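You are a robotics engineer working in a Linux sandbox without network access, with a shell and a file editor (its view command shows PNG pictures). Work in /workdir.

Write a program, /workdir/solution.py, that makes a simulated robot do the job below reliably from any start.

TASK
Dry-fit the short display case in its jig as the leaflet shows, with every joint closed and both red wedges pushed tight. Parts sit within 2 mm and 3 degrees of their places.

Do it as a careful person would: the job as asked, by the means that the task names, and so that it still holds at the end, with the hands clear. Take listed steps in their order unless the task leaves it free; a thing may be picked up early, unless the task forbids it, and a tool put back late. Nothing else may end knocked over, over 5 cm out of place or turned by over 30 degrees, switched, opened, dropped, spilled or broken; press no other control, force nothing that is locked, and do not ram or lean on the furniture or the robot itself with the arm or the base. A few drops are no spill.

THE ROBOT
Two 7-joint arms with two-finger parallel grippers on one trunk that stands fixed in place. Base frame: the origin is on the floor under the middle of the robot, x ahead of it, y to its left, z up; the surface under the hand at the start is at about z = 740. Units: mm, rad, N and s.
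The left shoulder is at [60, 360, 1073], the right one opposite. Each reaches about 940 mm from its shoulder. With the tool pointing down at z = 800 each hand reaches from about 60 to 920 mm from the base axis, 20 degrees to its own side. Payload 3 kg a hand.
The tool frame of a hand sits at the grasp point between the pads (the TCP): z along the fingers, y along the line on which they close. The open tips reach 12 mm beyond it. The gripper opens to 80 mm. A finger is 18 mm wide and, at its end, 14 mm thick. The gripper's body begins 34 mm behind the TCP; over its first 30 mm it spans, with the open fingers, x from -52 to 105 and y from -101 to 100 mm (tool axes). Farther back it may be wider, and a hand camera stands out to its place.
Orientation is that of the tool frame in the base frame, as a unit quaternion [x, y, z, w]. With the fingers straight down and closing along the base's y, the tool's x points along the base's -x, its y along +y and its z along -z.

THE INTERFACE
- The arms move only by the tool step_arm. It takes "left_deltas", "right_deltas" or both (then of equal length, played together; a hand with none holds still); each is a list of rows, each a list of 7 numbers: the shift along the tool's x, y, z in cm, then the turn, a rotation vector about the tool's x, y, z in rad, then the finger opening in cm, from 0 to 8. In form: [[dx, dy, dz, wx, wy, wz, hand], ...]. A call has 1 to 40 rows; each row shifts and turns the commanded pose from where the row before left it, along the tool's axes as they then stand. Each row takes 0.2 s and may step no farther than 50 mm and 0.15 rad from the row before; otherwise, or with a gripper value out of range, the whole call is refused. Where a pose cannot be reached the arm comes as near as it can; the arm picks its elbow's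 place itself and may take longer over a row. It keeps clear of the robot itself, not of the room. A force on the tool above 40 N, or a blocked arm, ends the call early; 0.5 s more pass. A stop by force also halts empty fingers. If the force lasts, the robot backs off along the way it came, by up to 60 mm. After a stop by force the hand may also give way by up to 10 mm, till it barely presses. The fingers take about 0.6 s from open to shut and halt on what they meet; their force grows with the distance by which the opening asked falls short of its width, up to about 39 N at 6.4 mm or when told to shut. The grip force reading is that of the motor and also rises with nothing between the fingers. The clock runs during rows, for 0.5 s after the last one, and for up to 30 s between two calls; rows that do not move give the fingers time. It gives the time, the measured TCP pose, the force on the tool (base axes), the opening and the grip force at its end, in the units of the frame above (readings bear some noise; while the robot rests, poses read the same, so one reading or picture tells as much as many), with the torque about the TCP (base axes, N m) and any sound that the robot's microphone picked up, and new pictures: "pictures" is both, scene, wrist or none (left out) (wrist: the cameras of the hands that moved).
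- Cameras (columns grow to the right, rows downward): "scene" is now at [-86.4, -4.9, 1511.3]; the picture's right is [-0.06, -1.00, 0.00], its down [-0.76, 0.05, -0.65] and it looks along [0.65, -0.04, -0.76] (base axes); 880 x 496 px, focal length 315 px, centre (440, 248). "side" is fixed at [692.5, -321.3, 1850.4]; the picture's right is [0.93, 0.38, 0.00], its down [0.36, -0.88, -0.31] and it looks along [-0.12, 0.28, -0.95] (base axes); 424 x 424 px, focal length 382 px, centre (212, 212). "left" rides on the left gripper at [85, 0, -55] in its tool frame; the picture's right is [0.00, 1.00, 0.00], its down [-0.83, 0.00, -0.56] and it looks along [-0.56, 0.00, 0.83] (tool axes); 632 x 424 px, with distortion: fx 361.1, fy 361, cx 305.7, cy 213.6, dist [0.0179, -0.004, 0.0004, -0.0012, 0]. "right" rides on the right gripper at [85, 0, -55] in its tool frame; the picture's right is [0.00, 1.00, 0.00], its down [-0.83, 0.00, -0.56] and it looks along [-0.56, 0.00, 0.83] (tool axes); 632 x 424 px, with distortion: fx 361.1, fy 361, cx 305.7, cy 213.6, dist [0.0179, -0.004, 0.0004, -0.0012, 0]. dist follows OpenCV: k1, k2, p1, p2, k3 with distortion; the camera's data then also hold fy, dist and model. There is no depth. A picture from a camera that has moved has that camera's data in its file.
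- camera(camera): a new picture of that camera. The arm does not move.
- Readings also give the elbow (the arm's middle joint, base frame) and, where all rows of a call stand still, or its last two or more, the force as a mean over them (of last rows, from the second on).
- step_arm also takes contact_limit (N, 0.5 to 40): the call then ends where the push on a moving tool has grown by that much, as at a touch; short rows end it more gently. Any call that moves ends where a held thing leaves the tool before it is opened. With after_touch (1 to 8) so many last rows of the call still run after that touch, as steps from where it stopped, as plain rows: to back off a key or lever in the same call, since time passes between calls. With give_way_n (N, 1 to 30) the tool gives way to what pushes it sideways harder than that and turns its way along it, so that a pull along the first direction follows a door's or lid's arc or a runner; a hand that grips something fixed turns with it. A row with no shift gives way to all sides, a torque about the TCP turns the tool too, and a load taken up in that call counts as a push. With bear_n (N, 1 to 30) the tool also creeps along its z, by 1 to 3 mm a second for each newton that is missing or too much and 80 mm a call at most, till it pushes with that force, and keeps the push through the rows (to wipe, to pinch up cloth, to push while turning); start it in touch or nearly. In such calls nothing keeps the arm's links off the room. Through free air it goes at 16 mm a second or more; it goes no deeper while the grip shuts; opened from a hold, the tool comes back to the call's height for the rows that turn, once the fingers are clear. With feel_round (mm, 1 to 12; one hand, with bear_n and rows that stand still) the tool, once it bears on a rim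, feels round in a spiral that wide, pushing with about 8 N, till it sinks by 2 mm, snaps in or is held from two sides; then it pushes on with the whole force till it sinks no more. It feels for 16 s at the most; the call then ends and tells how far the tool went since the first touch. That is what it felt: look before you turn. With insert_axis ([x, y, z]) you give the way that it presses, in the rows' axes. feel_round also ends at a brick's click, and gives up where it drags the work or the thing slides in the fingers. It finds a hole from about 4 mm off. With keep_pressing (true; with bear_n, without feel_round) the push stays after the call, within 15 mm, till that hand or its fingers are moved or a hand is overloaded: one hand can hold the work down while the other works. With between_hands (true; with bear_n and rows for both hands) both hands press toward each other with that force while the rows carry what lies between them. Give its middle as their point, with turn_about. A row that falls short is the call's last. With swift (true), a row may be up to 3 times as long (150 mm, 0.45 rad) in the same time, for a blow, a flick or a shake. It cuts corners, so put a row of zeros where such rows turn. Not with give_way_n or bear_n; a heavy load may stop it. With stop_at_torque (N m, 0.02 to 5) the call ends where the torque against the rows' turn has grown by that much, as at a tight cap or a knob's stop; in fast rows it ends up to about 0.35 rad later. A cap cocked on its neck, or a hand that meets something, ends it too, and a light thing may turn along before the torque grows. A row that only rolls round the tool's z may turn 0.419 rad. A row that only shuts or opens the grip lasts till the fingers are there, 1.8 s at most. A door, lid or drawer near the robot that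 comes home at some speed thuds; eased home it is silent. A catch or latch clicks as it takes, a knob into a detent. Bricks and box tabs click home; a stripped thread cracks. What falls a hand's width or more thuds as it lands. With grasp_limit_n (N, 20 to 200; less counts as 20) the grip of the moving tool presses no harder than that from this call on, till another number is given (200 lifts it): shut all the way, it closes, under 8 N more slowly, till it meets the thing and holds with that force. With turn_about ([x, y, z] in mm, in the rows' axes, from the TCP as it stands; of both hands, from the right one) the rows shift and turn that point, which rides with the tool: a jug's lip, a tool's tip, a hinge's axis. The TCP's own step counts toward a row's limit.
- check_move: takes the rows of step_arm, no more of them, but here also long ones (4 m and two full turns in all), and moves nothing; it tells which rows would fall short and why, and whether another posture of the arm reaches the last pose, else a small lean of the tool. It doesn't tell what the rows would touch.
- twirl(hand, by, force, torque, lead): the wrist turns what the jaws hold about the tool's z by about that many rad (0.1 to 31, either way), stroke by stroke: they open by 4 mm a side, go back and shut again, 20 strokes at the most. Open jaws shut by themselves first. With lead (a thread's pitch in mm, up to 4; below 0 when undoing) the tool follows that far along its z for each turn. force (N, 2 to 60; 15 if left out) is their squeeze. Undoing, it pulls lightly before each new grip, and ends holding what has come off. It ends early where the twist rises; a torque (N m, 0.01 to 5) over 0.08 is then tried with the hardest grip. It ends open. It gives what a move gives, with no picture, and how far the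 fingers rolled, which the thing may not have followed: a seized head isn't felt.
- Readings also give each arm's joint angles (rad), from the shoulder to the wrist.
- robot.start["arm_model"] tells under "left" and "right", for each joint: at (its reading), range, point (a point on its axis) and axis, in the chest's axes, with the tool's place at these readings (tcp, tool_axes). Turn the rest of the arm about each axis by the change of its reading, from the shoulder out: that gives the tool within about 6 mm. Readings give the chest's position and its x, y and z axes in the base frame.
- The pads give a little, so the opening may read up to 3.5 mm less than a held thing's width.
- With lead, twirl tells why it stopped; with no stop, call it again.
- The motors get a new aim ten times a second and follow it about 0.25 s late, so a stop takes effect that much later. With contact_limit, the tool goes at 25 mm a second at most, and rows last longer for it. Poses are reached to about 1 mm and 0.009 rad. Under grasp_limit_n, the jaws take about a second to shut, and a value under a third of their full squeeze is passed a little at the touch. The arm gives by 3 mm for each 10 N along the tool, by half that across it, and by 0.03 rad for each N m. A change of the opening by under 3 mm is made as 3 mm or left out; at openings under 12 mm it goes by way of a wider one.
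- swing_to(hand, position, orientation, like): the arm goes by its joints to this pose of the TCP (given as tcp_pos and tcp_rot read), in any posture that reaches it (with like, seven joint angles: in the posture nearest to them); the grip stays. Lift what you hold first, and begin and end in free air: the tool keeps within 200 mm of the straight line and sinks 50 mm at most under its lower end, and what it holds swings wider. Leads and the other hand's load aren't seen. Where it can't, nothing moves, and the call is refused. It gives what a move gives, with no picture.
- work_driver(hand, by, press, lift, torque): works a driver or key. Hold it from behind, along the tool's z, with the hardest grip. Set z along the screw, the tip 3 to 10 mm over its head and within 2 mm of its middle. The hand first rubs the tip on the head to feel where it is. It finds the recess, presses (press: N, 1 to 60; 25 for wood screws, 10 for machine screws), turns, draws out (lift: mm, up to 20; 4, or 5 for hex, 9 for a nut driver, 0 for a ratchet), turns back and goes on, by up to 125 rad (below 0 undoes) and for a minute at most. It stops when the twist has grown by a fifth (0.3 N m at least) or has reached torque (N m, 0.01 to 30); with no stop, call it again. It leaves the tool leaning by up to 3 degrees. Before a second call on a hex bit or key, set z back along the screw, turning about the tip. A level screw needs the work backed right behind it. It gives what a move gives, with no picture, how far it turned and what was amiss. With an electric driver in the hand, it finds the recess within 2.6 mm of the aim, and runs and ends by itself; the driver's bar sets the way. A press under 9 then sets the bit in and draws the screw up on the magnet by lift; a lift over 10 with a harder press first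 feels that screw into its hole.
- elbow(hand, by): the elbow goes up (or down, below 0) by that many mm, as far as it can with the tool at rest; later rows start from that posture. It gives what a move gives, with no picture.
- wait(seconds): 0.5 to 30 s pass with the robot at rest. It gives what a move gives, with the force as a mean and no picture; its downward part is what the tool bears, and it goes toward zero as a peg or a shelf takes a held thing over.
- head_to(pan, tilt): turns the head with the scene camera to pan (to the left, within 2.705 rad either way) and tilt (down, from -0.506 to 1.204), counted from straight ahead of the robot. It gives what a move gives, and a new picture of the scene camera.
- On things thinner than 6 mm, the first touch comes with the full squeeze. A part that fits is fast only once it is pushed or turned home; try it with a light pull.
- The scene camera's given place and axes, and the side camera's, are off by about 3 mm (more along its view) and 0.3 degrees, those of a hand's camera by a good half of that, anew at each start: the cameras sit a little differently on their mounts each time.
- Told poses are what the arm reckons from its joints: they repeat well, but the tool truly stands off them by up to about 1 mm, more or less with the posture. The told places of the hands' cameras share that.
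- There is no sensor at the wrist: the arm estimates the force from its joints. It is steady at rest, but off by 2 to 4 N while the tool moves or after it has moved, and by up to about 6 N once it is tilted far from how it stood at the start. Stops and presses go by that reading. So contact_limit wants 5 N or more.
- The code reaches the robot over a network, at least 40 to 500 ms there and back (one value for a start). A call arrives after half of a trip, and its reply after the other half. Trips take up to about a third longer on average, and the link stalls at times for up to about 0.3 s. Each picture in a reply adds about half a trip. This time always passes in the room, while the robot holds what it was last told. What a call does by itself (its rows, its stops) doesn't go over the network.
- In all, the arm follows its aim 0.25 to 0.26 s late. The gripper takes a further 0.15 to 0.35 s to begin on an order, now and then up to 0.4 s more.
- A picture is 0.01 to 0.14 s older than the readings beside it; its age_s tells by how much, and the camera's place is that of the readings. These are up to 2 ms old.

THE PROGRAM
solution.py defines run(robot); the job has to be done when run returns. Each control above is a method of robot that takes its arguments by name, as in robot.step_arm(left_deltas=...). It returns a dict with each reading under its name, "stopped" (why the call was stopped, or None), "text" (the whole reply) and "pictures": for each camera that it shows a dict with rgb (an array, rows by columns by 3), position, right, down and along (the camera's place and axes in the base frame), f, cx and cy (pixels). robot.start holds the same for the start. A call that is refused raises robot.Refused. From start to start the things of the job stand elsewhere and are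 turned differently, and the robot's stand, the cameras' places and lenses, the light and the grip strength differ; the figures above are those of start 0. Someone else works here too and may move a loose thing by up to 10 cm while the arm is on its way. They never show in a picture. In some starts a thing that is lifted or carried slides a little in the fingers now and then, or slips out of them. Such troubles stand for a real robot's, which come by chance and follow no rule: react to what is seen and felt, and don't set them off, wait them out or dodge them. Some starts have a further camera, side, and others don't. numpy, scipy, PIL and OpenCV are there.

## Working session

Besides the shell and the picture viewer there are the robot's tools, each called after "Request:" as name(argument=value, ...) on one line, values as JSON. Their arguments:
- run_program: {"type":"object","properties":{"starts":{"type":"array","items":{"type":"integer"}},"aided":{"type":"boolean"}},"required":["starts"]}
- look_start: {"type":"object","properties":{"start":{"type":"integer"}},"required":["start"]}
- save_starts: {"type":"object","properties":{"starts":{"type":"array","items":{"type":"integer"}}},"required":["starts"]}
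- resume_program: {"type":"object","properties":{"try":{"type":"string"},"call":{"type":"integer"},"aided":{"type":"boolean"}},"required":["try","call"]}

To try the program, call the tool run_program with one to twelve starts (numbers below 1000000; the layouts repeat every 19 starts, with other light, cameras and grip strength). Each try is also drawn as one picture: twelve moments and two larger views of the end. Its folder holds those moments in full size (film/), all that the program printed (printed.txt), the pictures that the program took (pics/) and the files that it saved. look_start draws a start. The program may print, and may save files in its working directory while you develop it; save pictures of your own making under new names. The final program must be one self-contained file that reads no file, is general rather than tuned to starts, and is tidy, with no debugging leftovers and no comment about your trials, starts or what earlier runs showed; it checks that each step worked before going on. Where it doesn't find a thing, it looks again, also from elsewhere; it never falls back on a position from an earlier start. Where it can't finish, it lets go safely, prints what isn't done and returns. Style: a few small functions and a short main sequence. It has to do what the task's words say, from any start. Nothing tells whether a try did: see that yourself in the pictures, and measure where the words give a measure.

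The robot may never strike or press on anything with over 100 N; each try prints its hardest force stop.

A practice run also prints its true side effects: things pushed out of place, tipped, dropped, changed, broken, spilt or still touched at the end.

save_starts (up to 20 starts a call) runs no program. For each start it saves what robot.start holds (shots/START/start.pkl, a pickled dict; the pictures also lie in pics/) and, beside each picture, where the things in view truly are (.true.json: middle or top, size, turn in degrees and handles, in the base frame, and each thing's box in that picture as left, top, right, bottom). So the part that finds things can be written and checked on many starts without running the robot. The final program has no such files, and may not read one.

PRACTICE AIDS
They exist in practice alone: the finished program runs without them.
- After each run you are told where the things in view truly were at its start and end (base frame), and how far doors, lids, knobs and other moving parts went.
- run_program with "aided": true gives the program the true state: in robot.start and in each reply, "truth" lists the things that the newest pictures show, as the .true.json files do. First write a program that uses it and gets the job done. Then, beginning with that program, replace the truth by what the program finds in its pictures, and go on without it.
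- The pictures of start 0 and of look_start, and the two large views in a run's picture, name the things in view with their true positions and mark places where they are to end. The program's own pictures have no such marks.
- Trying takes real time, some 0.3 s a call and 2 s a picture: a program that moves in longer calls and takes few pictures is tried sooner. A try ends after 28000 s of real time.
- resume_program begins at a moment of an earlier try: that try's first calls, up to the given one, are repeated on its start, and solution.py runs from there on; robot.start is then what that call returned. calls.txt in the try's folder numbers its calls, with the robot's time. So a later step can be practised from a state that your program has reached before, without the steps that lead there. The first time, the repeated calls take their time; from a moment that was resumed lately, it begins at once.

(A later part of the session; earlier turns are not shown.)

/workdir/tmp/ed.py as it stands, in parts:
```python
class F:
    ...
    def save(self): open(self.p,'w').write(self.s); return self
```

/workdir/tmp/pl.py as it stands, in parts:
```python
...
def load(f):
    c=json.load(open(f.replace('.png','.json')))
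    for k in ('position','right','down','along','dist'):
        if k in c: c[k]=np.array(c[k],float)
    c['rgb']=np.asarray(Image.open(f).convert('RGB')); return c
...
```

```bash
cd /workdir && sed -n 1610,1910p solution.py
```

```text
        if not hand.load:
            with suppress(Stuck):
                hand.go(hand.eased(raised(hand.where() @ pose(z=-30), max(CRUISE - hand.where()[2, 3], 0))), step=15)
    for part in [part for part in bench.parts if part.hand]:
        stow(bench, part)


# ---------------------------------------------------------------- the leaflet's steps

FORWARD, LEFTWARD = 0, 1
WEDGE_BLOCKS = 110, -90
PRESSED = -1.2
TRIES = 8

# For each kind and axis: the tool's pose as it meets the part, from the part's place, and the fingers' opening.
TOUCHES = {
    ("side", FORWARD): (tool_pose(-17.5, 0, 40), 0), ("side", LEFTWARD): (tool_pose(-4.6, -181.2, 28), 0),
    ("end", FORWARD): (tool_pose(-89.5, 0, 40), 0), ("end", LEFTWARD): (tool_pose(0, 32, 29), 80),
    ("board", FORWARD): (tool_pose(-78.6, -6, 20.6), 0), ("board", LEFTWARD): (tool_pose(0, -38, 20.6), 0),
    ("wedge", FORWARD): (tool_pose(-24.6, 0, 24, -0.137), 0), ("wedge", LEFTWARD): (tool_pose(2.5, -54, 22), 0),
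}
BESIDE_DIVIDERS = tool_pose(0, 4.5, 43), 25


def push(bench, part, axis, target, force):
    """Push a part in the jig along an axis, till it is at the target or resists with this force; tells which."""
    def tool(along):
        return bench.at(*np.where(np.arange(2) == axis, along, place)) @ touch

    cramped = (part.kind, axis) == ("end", LEFTWARD) and bench.fitted("divider")
    touch, opening = BESIDE_DIVIDERS if cramped else TOUCHES[part.kind, axis]
    place, flat = bench.place(part), [part] * (part.kind in ("board", "wedge"))
    hand = min(bench.hands, key=lambda hand: strain(hand, tool(target), 10) + 30 * (hand not in bench.busy))
    hand.opening = float(opening)
    bench.travel(hand, raised(tool(place[axis] - 3.5), 75))
    bench.anchor(hand, flat)
    place = bench.place(part)
    start = tool(place[axis] - 3.5)
    hand.go(raised(start, 55 - touch[2, 3] / 2))
    if not hand.move(start, step=5, rest=1, contact_limit=8):
        raise Trouble(f"the fingers met something beside the {part.kind}")
    slowly = target - 4 - force / 1.2
    free = slowly < place[axis] or hand.move(tool(slowly), step=3.5, contact_limit=8)
    free = hand.move(tool(target), step=1, rest=1, contact_limit=force) and free
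    reached = (inv(bench.jig.pose) @ hand.where() @ inv(touch))[axis, 3]
    hand.go(tool(reached - 4), raised(tool(reached - 4), 75), step=12)
    if flat:
        part.pose = tool(max(reached, place[axis])) @ inv(tool(place[axis])) @ part.pose
        bench.anchor(hand, flat)
    return not free or target - reached > force / 8


def close(bench, part, x, y):
    """Push a part of the frame on till it is no longer short of this place."""
    for _ in range(4):
        short = (x, y) - bench.place(part)
        if short.max() < 1.2:
            return
        push(bench, part, short.argmax(), (x, y)[short.argmax()] + 5, 18)
        bench.inspect(bench.fitted("side", "end"))
    raise Trouble(f"a joint of the {part.kind} does not close")


def lay_far_side(bench):
    """It is laid a little to the right, which leaves the left end some play at the fence."""
    start = bench.at(69.5, -3, 0, -QUARTER)
    part = fetch(bench, "side", start)
    set_down(part, start)
    steer(part, *[bench.at(x, -2.2, -0.3, -QUARTER) for x in (71, 74)])
    let_go(bench, part)


def seat_far_side(bench, side):
    bench.inspect([side])
    close(bench, side, 72.3, -8)


def behind(part, at):
    """How far each tip of a held part is short of where it would be at this pose."""
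    tips = np.outer([1, -1], part.shape.high * [1, 0, 0])
    return (apply(at, tips) - apply(held_at(part), tips))[:, 0]


def slide_in(part, place):
    """Slide a held part into a joint: past the edge of the shoulder with some play, and then along the shoulder.

    place gives the part's pose from how far it is short of home and from its play at the shoulder.
    """
    for play, snug in ((1.5, -0.5), (2.2, 0.2), (1.5, -1.2), (0.8, 0.8)):
        steer(part, *[place(short, play) for short in (21, 19.5, 18, 13.5)])
        lead(part, place(13.5, snug), place(-2.5, snug), step=1.2, contact_limit=24)
        if behind(part, place(0, 0)).max() < 2.2:
            return
    lead(part, place(22, 0.8), step=2, contact_limit=20)
    raise Trouble(f"the {part.kind} does not go into its joint")


def lay_left_end(bench):
    line = bench.place(bench.fitted("side")[0])[1] + 152
    start = bench.at(-27, 150.5, 0)
    part = fetch(bench, "end", start)
    set_down(part, start)
    slide_in(part, lambda short, play: bench.at(0.5 - short, min(line + play, 152.8), PRESSED))
    let_go(bench, part)


def seat_left_end(bench, end):
    side = bench.fitted("side")[0]
    push(bench, side, LEFTWARD, 4, 12)
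    bench.inspect([side, end])
    close(bench, end, 0.3, 152.3)
    close(bench, side, 72, 0.4)


def board_line(bench, number):
    return bench.place(bench.fitted("side")[0])[1] + 119.1 - 47.75 * number


def lay_board(bench):
    """The first board is laid a finger's room from the end, the others beside the one before."""
    number = len(bench.fitted("board"))
    y = board_line(bench, number)
    start = bench.at(-18, y - 1.5, 6) if number else bench.at(-13, y - 33, 6)
    part = fetch(bench, "board", start)
    start = start @ pose(-64 - inv(part.pose)[0, 3])
    set_down(part, start)
    if number:
        steer(part, *[start @ pose(x, 1.5, -0.3) for x in (0.5, 1)])
    let_go(bench, part)


def seat_board(bench, board):
    line = board_line(bench, len(bench.fitted("board")) - 1)
    for _ in range(5):
        x, y = bench.place(board)
        if y < line - 1:
            push(bench, board, LEFTWARD, line + 0.8, 6)
        elif x < -0.3:
            push(bench, board, FORWARD, 3.5, 8)
        else:
            return
    raise Trouble("a board does not go into the groove")


def lay_right_end(bench):
    line = bench.place(bench.fitted("side")[0])[1] - 152
    start = bench.at(-27, line - 2.5, 0, np.pi)
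    part = fetch(bench, "end", start)
    set_down(part, start)
    slide_in(part, lambda short, play: bench.at(0.5 - short, line - play, PRESSED, np.pi))
    let_go(bench, part)


def seat_right_end(bench, end):
    bench.inspect(bench.fitted("end", "side"))
    close(bench, bench.fitted("end")[0], 0.3, 151)
    close(bench, end, 0.3, -153.5)


def lay_near_side(bench):
    """It goes askew onto the right end first, whose tip then follows it, and after that onto the left end."""
    def place(left_short, right_short, y):
        return bench.at(-71.5 - (left_short + right_short) / 2, y, PRESSED, QUARTER + (left_short - right_short) / 304)

    tips = [apply(bench.in_jig(end), np.array([[-76, 0, 0], [76, 0, 0]])) for end in bench.fitted("end")]
    left, right = [tip[tip[:, 0].argmin(), 1] for tip in tips]
    start = raised(place(30, 23, right + 152.5), -PRESSED)
    part = fetch(bench, "side", start)
    set_down(part, start)
    for y in right + 152 + np.array([0.5, 1.1, -0.1, 0.8, 0.2, -0.7, 1.7]):
        steer(part, place(28, 21, y), place(26.5, 19.5, y), place(25, 18, y), place(19, 8, y))
        if behind(part, place(0, 0, y))[1] < 11:
            slide_in(part, lambda short, play: place(short, min(short, 8), left - 152 - play))
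            return let_go(bench, part)
        lead(part, place(28, 21, y), step=2, contact_limit=20)
    raise Trouble("the near side does not go onto the right end")


def seat_near_side(bench, side):
    end = bench.fitted("end")[1]
    push(bench, end, LEFTWARD, -143, 20)
    bench.inspect(bench.fitted("end", "side"))
    close(bench, side, -72, 0)
    close(bench, end, -0.3, -151.3)


def wedge_line(bench):
    return bench.place(bench.fitted("side")[1])[0] - 28.9


def lay_wedge(bench):
    """The first wedge is laid between the blocks, a finger's room from the case; the second beyond the case's end."""
    start = bench.at(*((wedge_line(bench) - 1.5, -176) if bench.fitted("wedge") else (-136, 20)), 0, -QUARTER)
    part = fetch(bench, "wedge", start)
    set_down(part, start)
    let_go(bench, part)


def seat_wedge(bench, wedge, force=20):
    block = WEDGE_BLOCKS[bench.fitted("wedge").index(wedge)]
    if bench.place(wedge)[0] < wedge_line(bench) - 5:
        push(bench, wedge, FORWARD, wedge_line(bench) + 1, 6)
    if not push(bench, wedge, LEFTWARD, block + 16, force) or bench.place(wedge)[1] < block + 3:
        raise Trouble("a wedge is not tight")
    wedge.tight = bench.place(wedge)[1]


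def lay_divider(bench):
    """A divider is tilted so that one lower edge finds the housings, and is righted against their wall."""
    def tilted(angle, x, y, z):
        return rim @ pose(x, y, z, roll=-angle) @ pose(0, -2.87)

    slot = HOUSINGS[len(bench.fitted("divider"))]
    far, near = [apply(side.pose, np.array([side.pose[1, 0] * -slot, -4.8, 52])) for side in bench.fitted("side")]
    rim = pose(*(far + near)[:2] / 2, bench.jig.pose[2, 3] + 52, np.arctan2(*(far - near)[1::-1]))
    part = fetch(bench, "divider", raised(rim, -40))
    for x in (0, 0.7, -0.7):
        part.hand.go(raised(tilted(0.2, x, 0, 0), 10) @ inv(part.pose), step=10)
        set_down(part, tilted(0.2, x, 0, -0.6))
        lead(part, tilted(0.2, x, 3.6, -4), step=1.5, contact_limit=20)
        if lead(part, tilted(0.1, x, 3.4, -6), tilted(0, x, 3, -8), step=1.5, contact_limit=20)[2] < 3:
            if lead(part, raised(rim, -36), step=4, contact_limit=15)[2] < 4:
                lead(part, raised(rim, -43), step=1.5, contact_limit=15)
                return let_go(bench, part)
        lead(part, raised(held_at(part), 10 + (rim - held_at(part))[2, 3]), step=4)
        gauge(part.hand.look(), part)
    raise Trouble("a divider does not go into its housings")


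def seat_divider(bench, divider):
    """Where a divider looks high, the fingers feel for its top; a wedge that has worked loose is pushed again."""
    bench.inspect(bench.fitted("side", "wedge") + [divider])
    if bench.in_jig(divider)[2, 3] > 13.4:
        hand, top = bench.busy[0], bench.at(0, bench.place(divider)[1], 52 + TIP) @ DOWN
        hand.opening = 0.0
        bench.travel(hand, raised(top, 30))
        hand.move(raised(top, -3), step=1.5, rest=1, contact_limit=15)
        if (hand.where() - top)[2, 3] > 1.4:
            raise Trouble("a divider is not down in its housings")
    divider.pose = bench.at(0.5, bench.place(divider)[1], 12)
    for wedge in bench.fitted("wedge"):
        if bench.place(wedge)[1] < wedge.tight - 2.5:
            seat_wedge(bench, wedge)
            bench.inspect(bench.fitted("side", "end", "wedge"))


def verify(bench):
    """Try the wedges once more, and measure the finished case."""
    for wedge in bench.fitted("wedge"):
        seat_wedge(bench, wedge, 11)
    bench.inspect(bench.fitted("side", "end", "wedge", "divider"))
    places = (72.5, 0.6), (-71.5, 0.6), (0.6, 152.5), (0.6, -151.4)
    for part, place in zip(bench.fitted("side") + bench.fitted("end"), places):
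        close(bench, part, *place)


Step = namedtuple("Step", "name lay seat")
STEPS = ([Step("the far side", lay_far_side, seat_far_side), Step("the left end", lay_left_end, seat_left_end)]
         + [Step("the boards", lay_board, seat_board)] * 6
         + [Step("the right end", lay_right_end, seat_right_end), Step("the near side", lay_near_side, seat_near_side)]
         + [Step("the wedges", lay_wedge, seat_wedge)] * 2 + [Step("the dividers", lay_divider, seat_divider)] * 7)


def assemble(bench):
    """Look at the table, and go on with the leaflet; the last part is seated again unless a stray one is in the way."""
    bench.survey()
    bench.done = min(bench.done, len(bench.fitted()) if strays(bench) else max(len(bench.fitted()) - 1, 0))
    for step in STEPS[bench.done:]:
        if len(bench.fitted()) == bench.done:
            step.lay(bench)
        step.seat(bench, bench.fitted()[-1])
        bench.done += 1
    verify(bench)


def withdraw(bench):
    """End with the hands empty and clear of the work."""
    with suppress(Trouble):
        free_hands(bench)
        for hand in bench.busy:
            bench.park(hand)


def run(robot):
    bench, troubles, finished = Bench(robot), Counter(), False
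    while not finished and max(troubles.values(), default=0) < TRIES:
        try:
            if troubles:
                free_hands(bench)
            assemble(bench)
            finished = True
        except Trouble as trouble:
            print(f"Trouble: {trouble}.")
            troubles[len(bench.fitted())] += 1
    withdraw(bench)
    if not finished:
        print("Not done:", ", ".join(dict.fromkeys(step.name for step in STEPS[bench.done:])) or "closing the joints")
```

```bash
cd /workdir && sed -n 806,850p solution.py; cat tmp/g.sh; for s in 96 97 99 101; do echo "== $s"; grep -n -i "trouble" runs/036_start$s/log.txt | cut -c1-160; done
```

```text
                self.aim = self.told.copy()
            if self.load and ("left the tool" in self.reply["text"] or not self.holding(self.load)):
                self.load = None
                raise Trouble(f"a part slipped out of the {self.name} hand")
            if stopped:
                return False
        return True

    def go(self, *goals, step=35.0):
        """A move through free air, after which the aim is drawn toward what the arm tells."""
        if not self.move(*goals, step=step, rest=1):
            reason = self.reply["stopped"]
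            raise (Trouble if reason else Stuck)(f"the {self.name} arm stopped on its way: {reason or 'out of reach'}")
        self.aim = self.aim @ from_twist(0.25 * to_twist(inv(self.aim) @ self.told))

    def wound(self):
        """Whether the elbow has wandered far round from its first posture."""
        return abs(self.joints[2]) > 1

    def swing(self, goal):
        """Go to a pose by the joints, and so come back to about the first posture."""
        turn = Rotation.from_matrix(goal[:3, :3]).as_quat()
        with suppress(self.robot.Refused):
            self.read(self.robot.swing_to(hand=self.name, position=goal[:3, 3].tolist(), orientation=turn.tolist(),
                                          like=self.posture))
            self.aim = self.told.copy()
        self.go(goal)

    def grip(self, opening):
        self.opening, self.load = float(opening), None
        self.move(rest=3)

    def holding(self, width):
        return abs(self.width - width) < 0.12 * width + 1.5

    def look(self):
        reply = self.robot.camera(camera=self.name)
        view = View(reply["pictures"][self.name], self.mount, self.width, self.told[:3, 3])
        view.pose = inv(self.drift) @ view.told
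        return view


# ---------------------------------------------------------------- choosing a grasp

# Width across the pads and the play to open with; the pads' line in the part's frame; and the choices of
#!/bin/bash
# g.sh run [from-call] [lines]
awk -v c=${2:-0} '{n=substr($1,2)+0} n>=c' runs/$1/log.txt | grep "TROUBLE\|fallen\|rescue\|drag\|still\|offered\|put aside\|relocate\|STOP\|unw\|sight\|==" | grep -v "force on the tool changed" | cut -c1-${4:-165} | head -${3:-40}
== 96
215:c345 TROUBLE the wedge did not come down where it should [('wedge', '(437.99,-110.94,769.26 yaw -90.37 tilt -14.12,0.44)', 39.0)]
378:c570 TROUBLE a divider does not go into its housings [('divider', '(539.59,-11.11,808.41 yaw -0.12 tilt 0.37,-0.14)', 5.4)]
== 97
245:c394 TROUBLE the divider did not come down where it should [('divider', '(640.54,166.50,814.96 yaw 0.01 tilt -0.41,-11.43)', 5.5)]
== 99
280:c431 TROUBLE a divider does not go into its housings [('divider', '(541.93,45.92,812.60 yaw -0.31 tilt -0.23,-0.19)', 5.4)]
== 101
191:c341 TROUBLE the wedge was not between the fingers []
```

```bash
cd /workdir && sed -n 196,218p runs/036_start96/log.txt | cut -c1-190; echo; sed -n 360,380p runs/036_start96/log.txt | cut -c1-190; echo; sed -n 232,247p runs/036_start97/log.txt | cut -c1-190; echo; sed -n 262,281p runs/036_start99/log.txt | cut -c1-190; echo; sed -n 184,200p runs/036_start101/log.txt | cut -c1-190
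```

```text
c332   lead True [-0.15  0.34 -0.17] -0.12 0.24 -0.01] [ 1.1  1.2 -1.2]
c333   gauge 0.28 [-0.16 -0.13 -0.00 -0.00 0.00 -0.01] (-17.55,3.95,25.25 yaw 176.06 tilt -0.01,0.02)
c333   slid? 0.5 [2.23 -0.13 6.39 -0.09 -6.70 0.01]
c334   lead True [-0.25 -0.15 -0.65] 0.01 -0.04 -0.02] [ 2.3 -1.7 -1. ]
c335   lead True [-0.34  0.24 -0.21] 0.02 0.12 -0.02] [ 2.9 -1.2  0. ]
c336   lead True [-0.34  0.04 -0.21] 0.02 0.12 -0.02] [ 2.3 -0.6  0.6]
c337   lead True [-0.19 -0.21  0.68] -0.07 0.04 -0.03] [ 1.3 -1.4  2.7]
c337   set down high -6.82
c338   lead True [-0.31 -0.11 -1.03] 0.09 0.04 -0.02] [ 1.4 -0.4 -2.9]
c339   gauge 0.42 [0.36 -1.23 0.20 -0.01 -0.02 0.01] (-17.24,2.75,26.15 yaw 176.11 tilt 6.69,-0.34)
c339   slid? 0.58 [-0.12 -0.06 1.91 0.04 -4.61 0.06]
c340   lead True [-0.11 -0.   -0.19] 0.05 0.18 0.08] [-0.6  0.7 -1. ]
c341   lead True [-0.06 -0.2  -0.39] 0.07 0.17 -0.08] [ 1.5 -0.2  0.2]
c342   lead True [-0.06 -0.2  -0.69] 0.07 0.17 -0.08] [ 1.4 -0.3 -0.2]
c343   lead True [-0.1  -0.14  1.6 ] -0.19 0.09 -0.03] [ 0.1 -1.4  5.7]
c343   set down high -5.9
c344   lead True [-0.25 -0.3  -0.59] 0.07 0.17 -0.16] [ 0.5 -0.7 -2.3]
c345   gauge 0.35 [0.39 0.79 0.23 -0.00 -0.03 -0.03] (-18.67,4.69,23.16 yaw 176.17 tilt 11.23,-0.70)
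c345   slid? 0.95 [0.89 -0.31 -1.37 -0.60 -14.10 0.02]
c345 TROUBLE the wedge did not come down where it should [('wedge', '(437.99,-110.94,769.26 yaw -90.37 tilt -14.12,0.44)', 39.0)]
c345 put aside wedge (637.99,-210.95,740.00 yaw -90.25 tilt 0.00,0.00)
c347   gauge 0.98 [-0.13 0.00 -0.01 -0.04 -0.05 0.09] (-23.33,3.76,16.17 yaw 176.52 tilt 24.60,-0.97)
c348   lead True [ 0.07  0.55 -0.3 ] -0.07 0.22 0.27] [0.7 0.1 0.1]

c558   lead True [1.72 0.16 0.63] -0.08 -0.02 0.18] [ 5.8 -1.7  1.5]
c559   lead True [-0.63  0.4  -0.37] 0.06 0.20 -0.03] [ 2.   0.  -0.6]
c560   STOP stopped in row 7 (right hand): the force on the tool changed by as much as was asked; the commanded pose now l [ 1.3 -0.1 -0.3] [540.7 -11.4 820.1]
c560   lead False [ 0.78  0.74 11.84] 0.07 -0.26 0.08] [ 1.3 -0.1 -0.3]
c560   divider retry
c561   lead True [-1.21 -0.68 -0.37] -0.11 0.46 0.01] [ 1.4  1.3 -1.4]
c562   gauge 0.84 [-0.11 0.09 0.10 0.03 -0.00 0.07] (-4.49,0.59,40.03 yaw 0.02 tilt -4.41,0.32)
c562   slid? 0.84 [-0.11 0.09 0.10 0.03 -0.00 0.07]
c564   lead True [-0.12  0.07 -0.43] 0.13 0.19 0.24] [ 1.8 -0.6  0.1]
c565   lead True [0.68 0.37 1.47] 0.13 0.19 0.24] [ 3.6 -0.2  1.1]
c566   lead True [ 0.37 -0.33  0.5 ] 0.13 0.19 0.24] [3.3 0.8 1.9]
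c567   lead True [-0.41  0.11 -0.78] -0.20 0.31 0.02] [ 0.8  0.4 -0.8]
c568   STOP stopped in row 8 (right hand): the force on the tool changed by as much as was asked; the commanded pose now l [ 1.9 -1.3  0.8] [540.5 -11.7 819.9]
c568   lead False [ 0.29  0.14 12.52] -0.20 0.31 0.02] [ 1.9 -1.3  0.8]
c568   divider retry
c569   lead True [-1.39 -0.3  -0.28] -0.00 -0.00 0.00] [ 2.2  0.3 -2.2]
c570   gauge 0.8 [-0.03 0.20 0.12 0.02 -0.00 0.14] (-4.45,0.57,39.14 yaw 0.16 tilt -4.41,0.34)
c570   slid? 0.96 [0.24 0.16 5.44 -0.07 -0.68 0.12]
c570 TROUBLE a divider does not go into its housings [('divider', '(539.59,-11.11,808.41 yaw -0.12 tilt 0.37,-0.14)', 5.4)]
c570 put aside divider (539.59,-161.11,740.00 yaw -0.12 tilt 0.00,0.00)
c572   gauge 0.79 [-0.04 -0.00 0.05 -0.00 -0.00 0.02] (-4.67,0.59,44.45 yaw 0.16 tilt -5.08,0.25)

c384   lead True [0.87 0.79 0.89] -0.01 0.32 0.05] [ 3.3 -2.8  2.2]
c385   lead True [0.97 0.29 0.19] -0.01 0.32 0.05] [ 5.6 -3.1  3.2]
c386   lead True [1.07 0.59 0.59] -0.01 0.32 0.05] [ 5.3 -3.6  2.9]
c386   set down high -6.91
c387   lead True [-0.43 -0.32  0.19] -0.01 0.32 0.05] [ 1.4 -2.3  0.3]
c388   gauge 0.98 [-0.08 0.69 0.14 0.02 -0.01 0.03] (-4.65,-0.22,33.33 yaw -0.00 tilt -10.70,-0.02)
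c389   lead True [0.33 0.21 0.4 ] -0.03 0.31 0.02] [ 4.2 -2.6  3.1]
c390   lead True [0.99 0.21 0.3 ] -0.03 0.20 0.01] [ 4.2 -4.2  2.8]
c391   lead True [1.09 1.01 1.1 ] -0.03 0.20 0.01] [ 4.8 -4.   3.1]
c392   lead True [1.2  1.12 1.3 ] -0.02 0.19 0.12] [ 6.8 -3.5  3.6]
c392   set down high -6.2
c393   lead True [-0.13  0.41 -0.7 ] -0.03 0.43 0.03] [ 1.2 -2.9  0.6]
c394   gauge 0.98 [-0.05 0.62 0.16 0.01 -0.00 0.07] (-4.04,-0.31,30.13 yaw 0.06 tilt -10.70,-0.01)
c394 TROUBLE the divider did not come down where it should [('divider', '(640.54,166.50,814.96 yaw 0.01 tilt -0.41,-11.43)', 5.5)]
c394 put aside divider (640.54,266.50,740.00 yaw 0.01 tilt 0.00,0.00)
c396   gauge 0.95 [-0.12 0.16 0.14 0.04 0.01 -0.18] (-4.16,-0.16,30.27 yaw -0.11 tilt -10.69,0.03)

c419   lead True [ 0.21 -0.31 -0.35] 0.05 0.63 -0.16] [ 1.7 -0.7  1.2]
c420   lead True [ 0.41 -0.21 -0.05] 0.05 0.63 -0.16] [ 1.1 -0.9  0.8]
c421   lead True [ 0.61 -0.41 -0.15] 0.05 0.63 -0.16] [ 2.3 -0.5  1.1]
c422   lead True [0.91 0.09 0.15] 0.05 0.63 -0.16] [3.1 0.2 1.8]
c422   set down high -7.35
c423   lead True [ 0.21 -0.31 -0.15] 0.05 0.63 -0.16] [ 1.7  1.1 -1.4]
c424   gauge 0.74 [0.01 0.65 0.13 -0.02 -0.01 -0.00] (-2.47,-0.08,37.18 yaw 0.06 tilt -1.94,-0.11)
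c424   slid? 1.0 [2.20 0.61 -1.12 0.01 -10.31 0.07]
c425   lead True [ 0.07 -0.5   0.06] 0.23 0.55 0.20] [-0.3  1.4  1.3]
c426   lead True [1.48 0.   2.47] 0.23 1.01 0.36] [ 0.7 -0.1  7.3]
c427   lead True [ 0.03 -0.7  -0.21] 0.23 0.44 0.19] [ 1.1 -0.6  0.7]
c428   lead True [0.98 0.6  1.83] 0.05 -0.28 -0.15] [0.8 2.8 3.7]
c429   STOP stopped in row 7 (right hand): the force on the tool changed by as much as was asked; the commanded pose now l [-1.5  0.8  3.6] [541.1  46.6 816.7]
c429   lead False [ 0.03  0.05 13.23] -0.08 -0.04 -0.25] [-1.5  0.8  3.6]
c429   divider retry
c430   lead True [ 0.67 -0.9  -1.36] -0.01 0.23 -0.11] [ 0.4 -0.1 -1.3]
c431   gauge 0.82 [-1.30 0.06 -0.19 0.12 0.04 -0.12] (-8.13,-0.15,34.68 yaw -0.01 tilt -12.11,0.02)
c431   slid? 0.82 [-1.30 0.06 -0.19 0.12 0.04 -0.12]
c431 TROUBLE a divider does not go into its housings [('divider', '(541.93,45.92,812.60 yaw -0.31 tilt -0.23,-0.19)', 5.4)]
c431 put aside divider (541.93,220.92,740.00 yaw -0.31 tilt 0.00,0.00)

c332   STOP stopped in row 20 (right hand): the force on the tool changed by as much as was asked; the commanded pose now  [ 0.2 -3.6 -0.2] [442.  172.3 774.7]
c332   push wedge 1 False 18.2 -> 116.27 of 126 [ 0.2 -3.6 -0.2] right
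c334   measured wedge (-100.29,115.50,-0.86 yaw -89.89 tilt 0.07,0.34) 0.97
c334 anchor [0.15 0.15 0.45 -0.03 0.01 -0.00]
c334 == 11 the wedges t = 861.5
c336 sight wedge right 42 (f0 x18 z25 p0 t6 o49 yaw -152) (658.18,-105.11,739.94 yaw 32.44 tilt -0.04,-0.01) 1.0 moved [0.09 0.23 0.14 0.00 0.02 -0.16]
c340   gripped 0.0 [ 0.6  1.1 -0.9] [0.32 -0.66 0.66 0.08 -0.07 0.14]
c341 TROUBLE the wedge was not between the fingers []
c373   still there? wedge False (658.18,-105.11,739.94 yaw 32.44 tilt -0.04,-0.01) 0.14 14.9
c373   hunted wedge [ 626.03 -161.22  750.8 ] 4895
c373   seek wedge [ 626.03 -161.22]
c378   unwind right [-2.48  1.06  2.23  2.56 -0.77  1.46  0.22] [ 379.9 -520.2 1079.5]
c379   unwound [-0.47 -0.6   0.    2.62  0.    1.12 -0.46] [ 380.2 -520.  1079.3] None
c388   hunted wedge [ 626.5  -161.15  750.17] 8316
c388   fallen wedge (626.75,-161.65,739.85 yaw 25.86 tilt -0.09,-0.17) 0.99
c388   settled (626.75,-161.61,740.66 yaw 25.86 tilt -0.00,-0.00)
c392 == 10 the wedges t = 1047.0
```

```bash
cd /workdir; ls shots | head -30; ls shots/0 shots/0/pics 2>/dev/null
```

```text
0
1
10
11
12
13
14
15
16
17
18
2
3
4
5
6
7
8
9
shots/0:
pics
start.pkl

shots/0/pics:
000_left.json
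000_left.png
000_left.true.json
000_right.json
000_right.png
000_right.true.json
000_scene.json
000_scene.png
000_scene.true.json
000_side.json
000_side.png
000_side.true.json
```

```bash
cd /workdir && python -c "
import json
d=json.load(open('shots/0/pics/000_side.true.json'))
items = d if isinstance(d,list) else d.get('things',d)
for t in items: print(json.dumps(t)[:260])
" | head -30
```

```text
{"name": "grooved cherry side", "centre": [683.0, 10.0, 766.0], "size": [320.0, 16.0, 52.0], "yaw": -90.0, "tilt": 0, "foot_top_z": [740.0, 792.0], "box": [229, 175, 274, 277]}
{"name": "grooved cherry side", "centre": [730.0, 99.0, 766.0], "size": [320.0, 16.0, 52.0], "yaw": 91.0, "tilt": 0, "foot_top_z": [740.0, 792.0], "box": [256, 156, 298, 256]}
{"name": "cherry end piece", "centre": [494.0, 235.0, 766.0], "size": [16.0, 160.0, 52.0], "yaw": 88.0, "tilt": 0, "foot_top_z": [740.0, 792.0], "box": [197, 125, 246, 155]}
{"name": "red wedge", "centre": [684.0, -254.0, 752.0], "size": [80.0, 42.0, 24.0], "yaw": 79.0, "tilt": 0, "foot_top_z": [740.0, 764.0], "box": [204, 294, 233, 325]}
{"name": "cherry end piece", "centre": [521.0, -242.0, 766.0], "size": [16.0, 160.0, 52.0], "yaw": -95.0, "tilt": 0, "foot_top_z": [740.0, 792.0], "box": [139, 267, 193, 300]}
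{"name": "red wedge", "centre": [743.0, -370.0, 752.0], "size": [80.0, 42.0, 24.0], "yaw": 157.0, "tilt": 0, "foot_top_z": [740.0, 764.0], "box": [206, 344, 236, 378]}
{"name": "walnut back board", "centre": [552.0, 496.0, 759.0], "size": [48.0, 139.0, 6.0], "yaw": -98.0, "tilt": 0, "foot_top_z": [756.0, 761.0], "box": [251, 72, 270, 85]}
{"name": "walnut back board", "centre": [541.0, 419.0, 759.0], "size": [48.0, 139.0, 6.0], "yaw": -98.0, "tilt": 0, "foot_top_z": [756.0, 761.0], "box": [233, 91, 275, 115]}
{"name": "walnut back board", "centre": [530.0, 342.0, 759.0], "size": [48.0, 139.0, 6.0], "yaw": -98.0, "tilt": 0, "foot_top_z": [756.0, 761.0], "box": [222, 103, 266, 133]}
{"name": "walnut back board", "centre": [725.0, 472.0, 759.0], "size": [48.0, 139.0, 6.0], "yaw": -98.0, "tilt": 0, "foot_top_z": [756.0, 761.0], "box": [309, 97, 335, 121]}
{"name": "walnut back board", "centre": [714.0, 395.0, 759.0], "size": [48.0, 139.0, 6.0], "yaw": -98.0, "tilt": 0, "foot_top_z": [756.0, 761.0], "box": [287, 111, 325, 139]}
{"name": "walnut back board", "centre": [703.0, 317.0, 759.0], "size": [48.0, 139.0, 6.0], "yaw": -98.0, "tilt": 0, "foot_top_z": [756.0, 761.0], "box": [279, 131, 315, 158]}
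{"name": "short maple divider", "centre": [520.0, -304.0, 769.0], "size": [6.0, 139.0, 40.0], "yaw": -99.0, "tilt": 0, "foot_top_z": [749.0, 789.0], "box": [142, 294, 179, 319]}
{"name": "short maple divider", "centre": [516.0, -334.0, 769.0], "size": [6.0, 139.0, 40.0], "yaw": -99.0, "tilt": 0, "foot_top_z": [749.0, 789.0], "box": [128, 299, 173, 329]}
{"name": "short maple divider", "centre": [511.0, -364.0, 769.0], "size": [6.0, 139.0, 40.0], "yaw": -99.0, "tilt": 0, "foot_top_z": [749.0, 789.0], "box": [121, 309, 167, 339]}
{"name": "short maple divider", "centre": [507.0, -393.0, 769.0], "size": [6.0, 139.0, 40.0], "yaw": -99.0, "tilt": 0, "foot_top_z": [749.0, 789.0], "box": [115, 319, 161, 349]}
```

View /workdir/start0/pics/000_left.png

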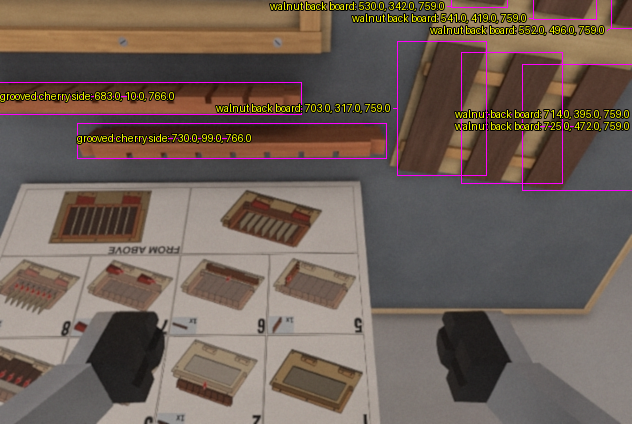

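```bash
cd /workdir && ls runs | head -20 | tr '\n' ' '; ls runs/001*/pics runs/002*/pics 2>/dev/null | grep png | tr '\n' ' '; ls tmp/*.png | head -40 | tr '\n' ' '
```

```text
002_start0 003_start0 004_start0 005_start0 006_start1 006_start12 006_start14 006_start15 006_start16 006_start17 006_start2 006_start3 006_start5 006_start6 006_start7 006_start9 007_start0 008_start0 009_start0 010_start0 000_left.png 000_right.png 000_scene.png 000_side.png 002_left.png 003_left.png 005_left.png 006_left.png 007_left.png 008_left.png 010_left.png 011_left.png 012_left.png 014_left.png 015_left.png 016_left.png 018_left.png 019_left.png 020_left.png 022_left.png 024_left.png 027_right.png 028_right.png 030_right.png 031_right.png 033_right.png tmp/a.png tmp/b.png tmp/c.png tmp/d.png tmp/e.png tmp/ov0.png tmp/ov1.png tmp/w1.png tmp/w12.png tmp/w14.png tmp/w15.png tmp/w16.png tmp/w17.png tmp/w2.png tmp/w3.png tmp/w5.png tmp/w6.png tmp/w7.png tmp/w9.png 
```

```bash
cd /workdir && python - <<'EOF'
from PIL import Image, ImageDraw
import glob
ps = sorted(glob.glob('runs/002_start0/pics/0[0-2]*_left.png'))[1:]
W,H=316,212
out=Image.new('RGB',(W*5,H*3))
for i,p in enumerate(ps[:15]):
    im=Image.open(p).convert('RGB').resize((W,H)); ImageDraw.Draw(im).text((3,3),p[-12:],fill=(255,255,0)); out.paste(im,(i%5*W,i//5*H))
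out.save('tmp/a.png')
EOF
```

```text
(no output)
```

View /workdir/tmp/a.png

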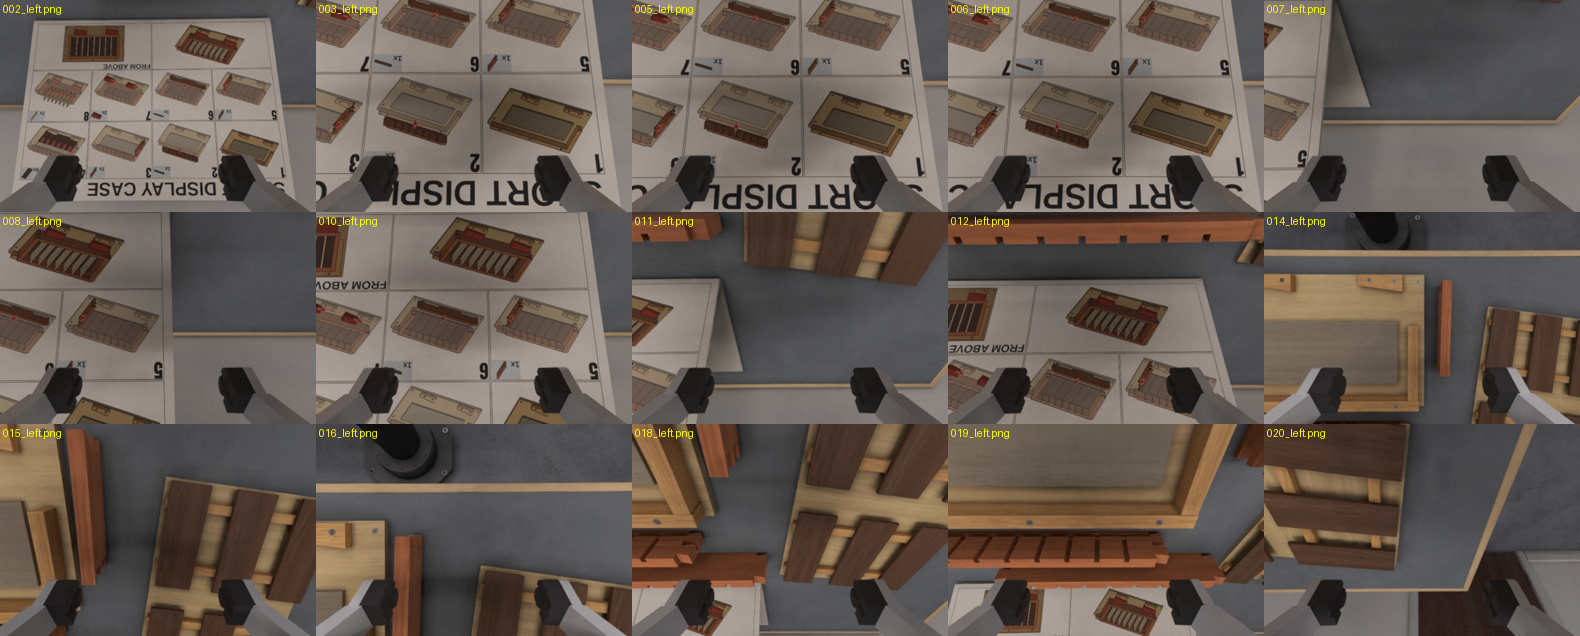

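```bash
cd /workdir && python - <<'EOF'
from PIL import Image
a=Image.open('runs/002_start0/pics/002_left.png').convert('RGB').crop((115,40,265,135)).resize((1050,665),Image.BICUBIC)
b=Image.open('runs/036_start92/pics/580_right.png').convert('RGB').crop((0,40,540,390)).resize((810,525),Image.BICUBIC)
out=Image.new('RGB',(1050,1190)); out.paste(a,(0,0)); out.paste(b,(100,665)); out.save('tmp/a.png')
EOF
```

```text
(no output)
```

View /workdir/tmp/a.png

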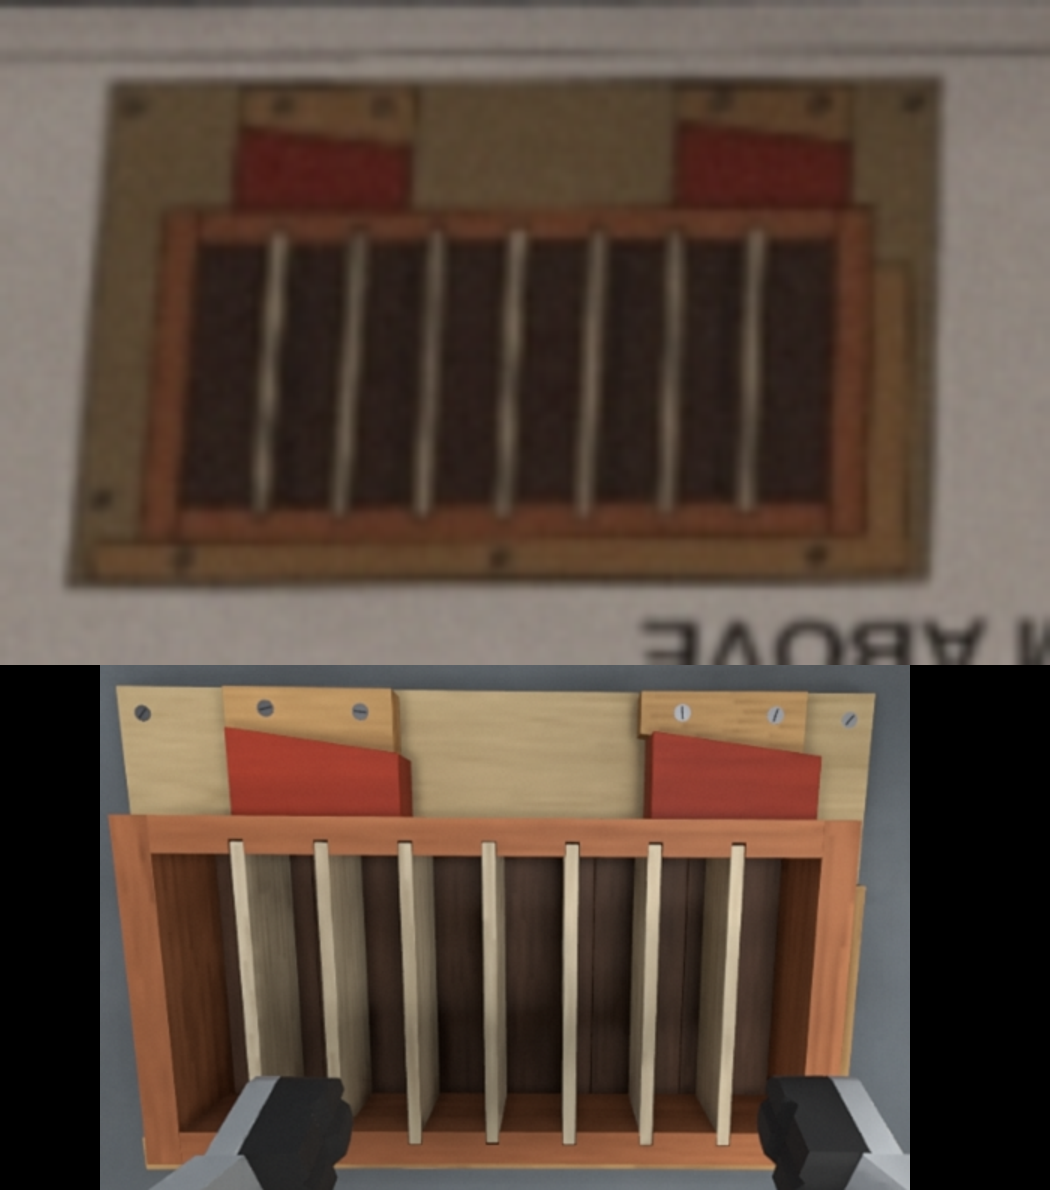

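```bash
cd /workdir && cat tmp/fake.py; cat src/x_dev.py; cat tmp/ed.py; grep -n "def gauge" -A16 src/f_bench.py
```

```text
exec(open('/workdir/tmp/dev.py').read()); exec(open('/workdir/tmp/cases.py').read())
for f in ('f_bench','g_steps'): exec(compile(open(f'/workdir/src/{f}.py').read(),f,'exec'))
s=open('/workdir/src/x_dev.py').read(); exec(s[s.index('def describe'):s.index('class Counting')])
class R:
    def __init__(self,s): self.start=pickle.load(open(f'/workdir/shots/{s%19}/start.pkl','rb'))
def bench_at(run,call=None):
    b=Bench(R(int(run.split('start')[1]))); L=looks(run); B=seen(run,call or list(L)[-1])[1]
    b.jig,b.leaflet,b.parts=B[0],B[1],B[2:]; b.racks=first_survey(run)[2]
    return b

import os, pickle, time
np.set_printoptions(precision=2, suppress=True, linewidth=170)
def show(p): return f'({p[0,3]:.2f},{p[1,3]:.2f},{p[2,3]:.2f} yaw {np.degrees(yaw_of(p)):.2f} tilt {np.degrees(p[2,0]):.2f},{np.degrees(p[2,1]):.2f})'
def tw(m): return '[' + ' '.join(f'{v:.2f}' for v in to_twist(m) * [1, 1, 1, 57.3, 57.3, 57.3]) + ']'
CALLS = [0]
def log(*a):
    with open('log.txt', 'a') as f: print(f'c{CALLS[0]}', *a, file=f)

def describe(g):
    h = inv(sole(g.part.kind, g.way.face)) @ g.way.hold; r = to_twist(g.way.pick @ inv(g.way.hold))[3:] * 57.3 * (g.part.kind not in REVERSIBLE)
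    return f'{g.part.kind} {g.hand.name} {g.cost:.0f} (f{g.way.face} x{h[0,3]:.0f} z{h[2,3]:.0f} p{np.degrees(np.arcsin(min(1, np.hypot(h[0,2], h[1,2])))):.0f} t{r[0]:.0f} o{g.way.opening} yaw {np.degrees(yaw_of(g.part.pose @ g.way.pick)):.0f})'

class Counting:
    def __init__(self, robot): self._r = robot; self.start = robot.start; self.Refused = robot.Refused
    def __getattr__(self, name):
        def call(**k):
            CALLS[0] += 1
            return getattr(self._r, name)(**k)
        return call

LOOKS_TAKEN = []
_look = Hand.look
def look(self):
    view = _look(self)
    LOOKS_TAKEN.append(dict(call=CALLS[0], hand=self.name, place=self.told[:3, 3].copy(), opening=self.width, pose=view.pose.copy(),
                            bodies=[(b.kind, b.pose, b.fitted, b.hand and b.hand.name) for b in THE[0].bodies() if b], mount=(self.mount.told, self.mount.pose, self.mount.grey)))
    pickle.dump(LOOKS_TAKEN, open('looks.pkl', 'wb'))
    return view
Hand.look = look
THE = [None]

DROPS = {}
RANDOM = np.random.default_rng()
_carry = carry
def carry(bench, part, goal):
    if DROPS.get(part.kind, 0) >= RANDOM.uniform() and goal[2, 3] > TABLE + 10 and abs((inv(bench.jig.pose) @ goal)[0, 3]) < 140:
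        DROPS[part.kind] *= DECAY
        hand, lowest = part.hand, apply(goal, part.shape.solids)[..., 2].min()
        legs = [hand.aim] + bench.way(hand, raised(goal, CLEAR - lowest) @ inv(part.pose))
        poses = [at for a, b in zip(legs, legs[1:]) for at in hand.path(a, b, 35)]
        poses += poses[-1:] * 4
        n = RANDOM.integers(len(poses))
        rows = [hand.row(at) for at in poses[:n + 4]]
        for row in rows[n:]: row[6] = min(8, part.way.width / 10 + 0.5)
        rows += [[0] * 6 + [rows[-1][6]]] * 3
        for first in range(0, len(rows), 40):
            hand.read(hand.robot.step_arm(**{hand.name + "_deltas": rows[first:first + 40]}))
        hand.load = None
        raise Trouble('dropped on purpose')
    _carry(bench, part, goal)

DECAY = 0.0
_run = run
def run(robot):
    _run(Counting(robot))
_init = Bench.__init__
def init(self, robot):
    _init(self, robot); THE[0] = self
Bench.__init__ = init
class F:
    def __init__(self,n): self.p='/workdir/src/'+n+'.py'; self.s=open(self.p).read()
    def sub(self,a,b):
        assert self.s.count(a)==1,(self.p,a,self.s.count(a)); self.s=self.s.replace(a,b); return self.save()
    def between(self,a,b,new):
        i=self.s.index(a); j=self.s.index(b,i) if b else len(self.s); self.s=self.s[:i]+new+self.s[j:]; return self.save()
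    def save(self): open(self.p,'w').write(self.s); return self
274:def gauge(view, part):
275-    """Measure how a part sits in the hand; where it is not well found as it was, it may have slid."""
276-    was = part.pose
277-    score = best_fit([view], part, [pose(0, y) @ was for y in (0, -1.2, 1.2)], [], upended(HELD, part.way))
278-    log("  gauge", round(score, 2), tw(part.pose @ inv(was)), show(part.pose))
279-    if score < 0.88:
280-        kept = part.pose
281-        slides = [pose(x, 0, z, pitch=pitch) @ was for x, z, pitch in product((-4, 0, 4), (-4, 0, 4), (-0.1, 0, 0.1))]
282-        if best_fit([view], part, slides, [], upended(SLID, part.way)) < score + 0.12:
283-            part.pose = kept
284-        log("  slid?", round(support(matches([view], part, [part])), 2), tw(part.pose @ inv(was)))
285-
286-
287-def lead(part, *goals, **options):
288-    """Move a held part through these poses; gives how far it ends from the last, in the base's axes."""
289-    ok = part.hand.move(*[goal @ inv(part.pose) for goal in goals], rest=1, **options)
290-    log("  lead", ok, (held_at(part) - goals[-1])[:3, 3], tw(inv(goals[-1]) @ held_at(part)).split(" ", 3)[3], part.hand.force)
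```

```bash
cd /workdir && for r in runs/03[356]_start*; do grep -h "slid?" $r/log.txt | sed "s|^|${r#runs/} |"; done > tmp/slid.txt; wc -l tmp/slid.txt; grep -h " gauge " runs/03[356]_start*/log.txt | wc -l; awk '$4<0.8' tmp/slid.txt | cut -c1-90 | head -50
```

```text
147 tmp/slid.txt
803
033_start71 c465   slid? 0.69 [-0.50 0.67 2.15 -0.05 -0.05 0.02]
033_start75 c277   slid? 0.73 [7.42 0.21 1.81 -0.01 -6.46 0.03]
033_start77 c462   slid? 0.63 [0.16 -0.97 0.37 -0.04 -0.01 0.06]
033_start77 c466   slid? 0.75 [-0.13 1.51 -0.69 -0.01 0.05 0.18]
033_start77 c495   slid? 0.64 [1.11 0.72 0.40 0.00 -0.05 0.11]
033_start77 c500   slid? 0.58 [-0.62 1.05 -0.29 0.01 0.01 -0.07]
033_start78 c488   slid? 0.74 [-2.41 -0.64 2.18 -0.09 7.29 0.40]
033_start78 c501   slid? 0.42 [0.24 -1.56 0.21 -0.01 -0.00 0.11]
033_start78 c505   slid? 0.61 [-0.35 1.73 0.12 0.02 0.05 0.21]
033_start78 c509   slid? 0.5 [-0.47 0.12 -0.82 -0.00 0.05 -0.02]
035_start80 c506   slid? 0.73 [2.03 1.73 0.18 -0.02 -0.06 0.15]
035_start80 c510   slid? 0.5 [4.11 -0.40 3.92 -0.17 -7.65 0.05]
035_start81 c509   slid? 0.69 [-1.61 -0.11 2.20 -0.05 -0.43 0.13]
035_start81 c522   slid? 0.72 [-3.83 1.05 3.54 -0.03 4.89 0.27]
035_start81 c532   slid? 0.79 [0.23 -0.10 1.71 0.01 -0.24 0.14]
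035_start81 c537   slid? 0.69 [0.49 -0.23 1.04 -0.00 -0.06 0.26]
035_start81 c539   slid? 0.76 [-0.21 0.15 0.33 0.00 -0.05 -0.06]
035_start89 c615   slid? 0.67 [-0.57 -0.01 2.31 0.05 0.35 -0.35]
035_start89 c645   slid? 0.73 [-1.60 0.09 2.53 0.07 0.30 -0.12]
035_start90 c413   slid? 0.72 [-0.79 0.34 2.19 -0.42 0.39 0.13]
036_start100 c434   slid? 0.63 [-2.57 -0.09 4.19 0.04 0.57 0.36]
036_start100 c447   slid? 0.77 [0.05 1.11 -0.12 -0.01 0.01 0.20]
036_start100 c451   slid? 0.41 [4.47 -0.29 4.21 -0.13 -7.20 0.05]
036_start100 c456   slid? 0.38 [1.04 -0.23 0.49 -0.03 -0.07 0.04]
036_start95 c453   slid? 0.76 [-2.75 1.24 2.78 -0.04 4.90 0.23]
036_start96 c294   slid? 0.57 [0.03 -0.18 0.92 -0.00 -0.03 0.17]
036_start96 c298   slid? 0.61 [-0.38 1.39 -1.01 -0.02 0.06 0.16]
036_start96 c327   slid? 0.67 [0.95 1.29 0.52 -0.01 -0.07 0.08]
036_start96 c333   slid? 0.5 [2.23 -0.13 6.39 -0.09 -6.70 0.01]
036_start96 c339   slid? 0.58 [-0.12 -0.06 1.91 0.04 -4.61 0.06]
036_start96 c550   slid? 0.78 [-0.04 0.55 0.14 0.04 -0.01 -0.00]
036_start97 c332   slid? 0.57 [-0.66 -0.29 -1.52 -0.01 6.76 0.15]
036_start97 c345   slid? 0.68 [3.60 -0.14 4.90 -0.03 -0.15 -0.18]
036_start99 c325   slid? 0.65 [-0.22 1.25 0.24 0.00 -0.02 0.14]
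036_start99 c329   slid? 0.39 [3.45 -0.36 3.87 -0.15 -7.37 0.03]
036_start99 c335   slid? 0.48 [0.09 -0.25 -1.03 -0.20 -8.56 -0.05]
```

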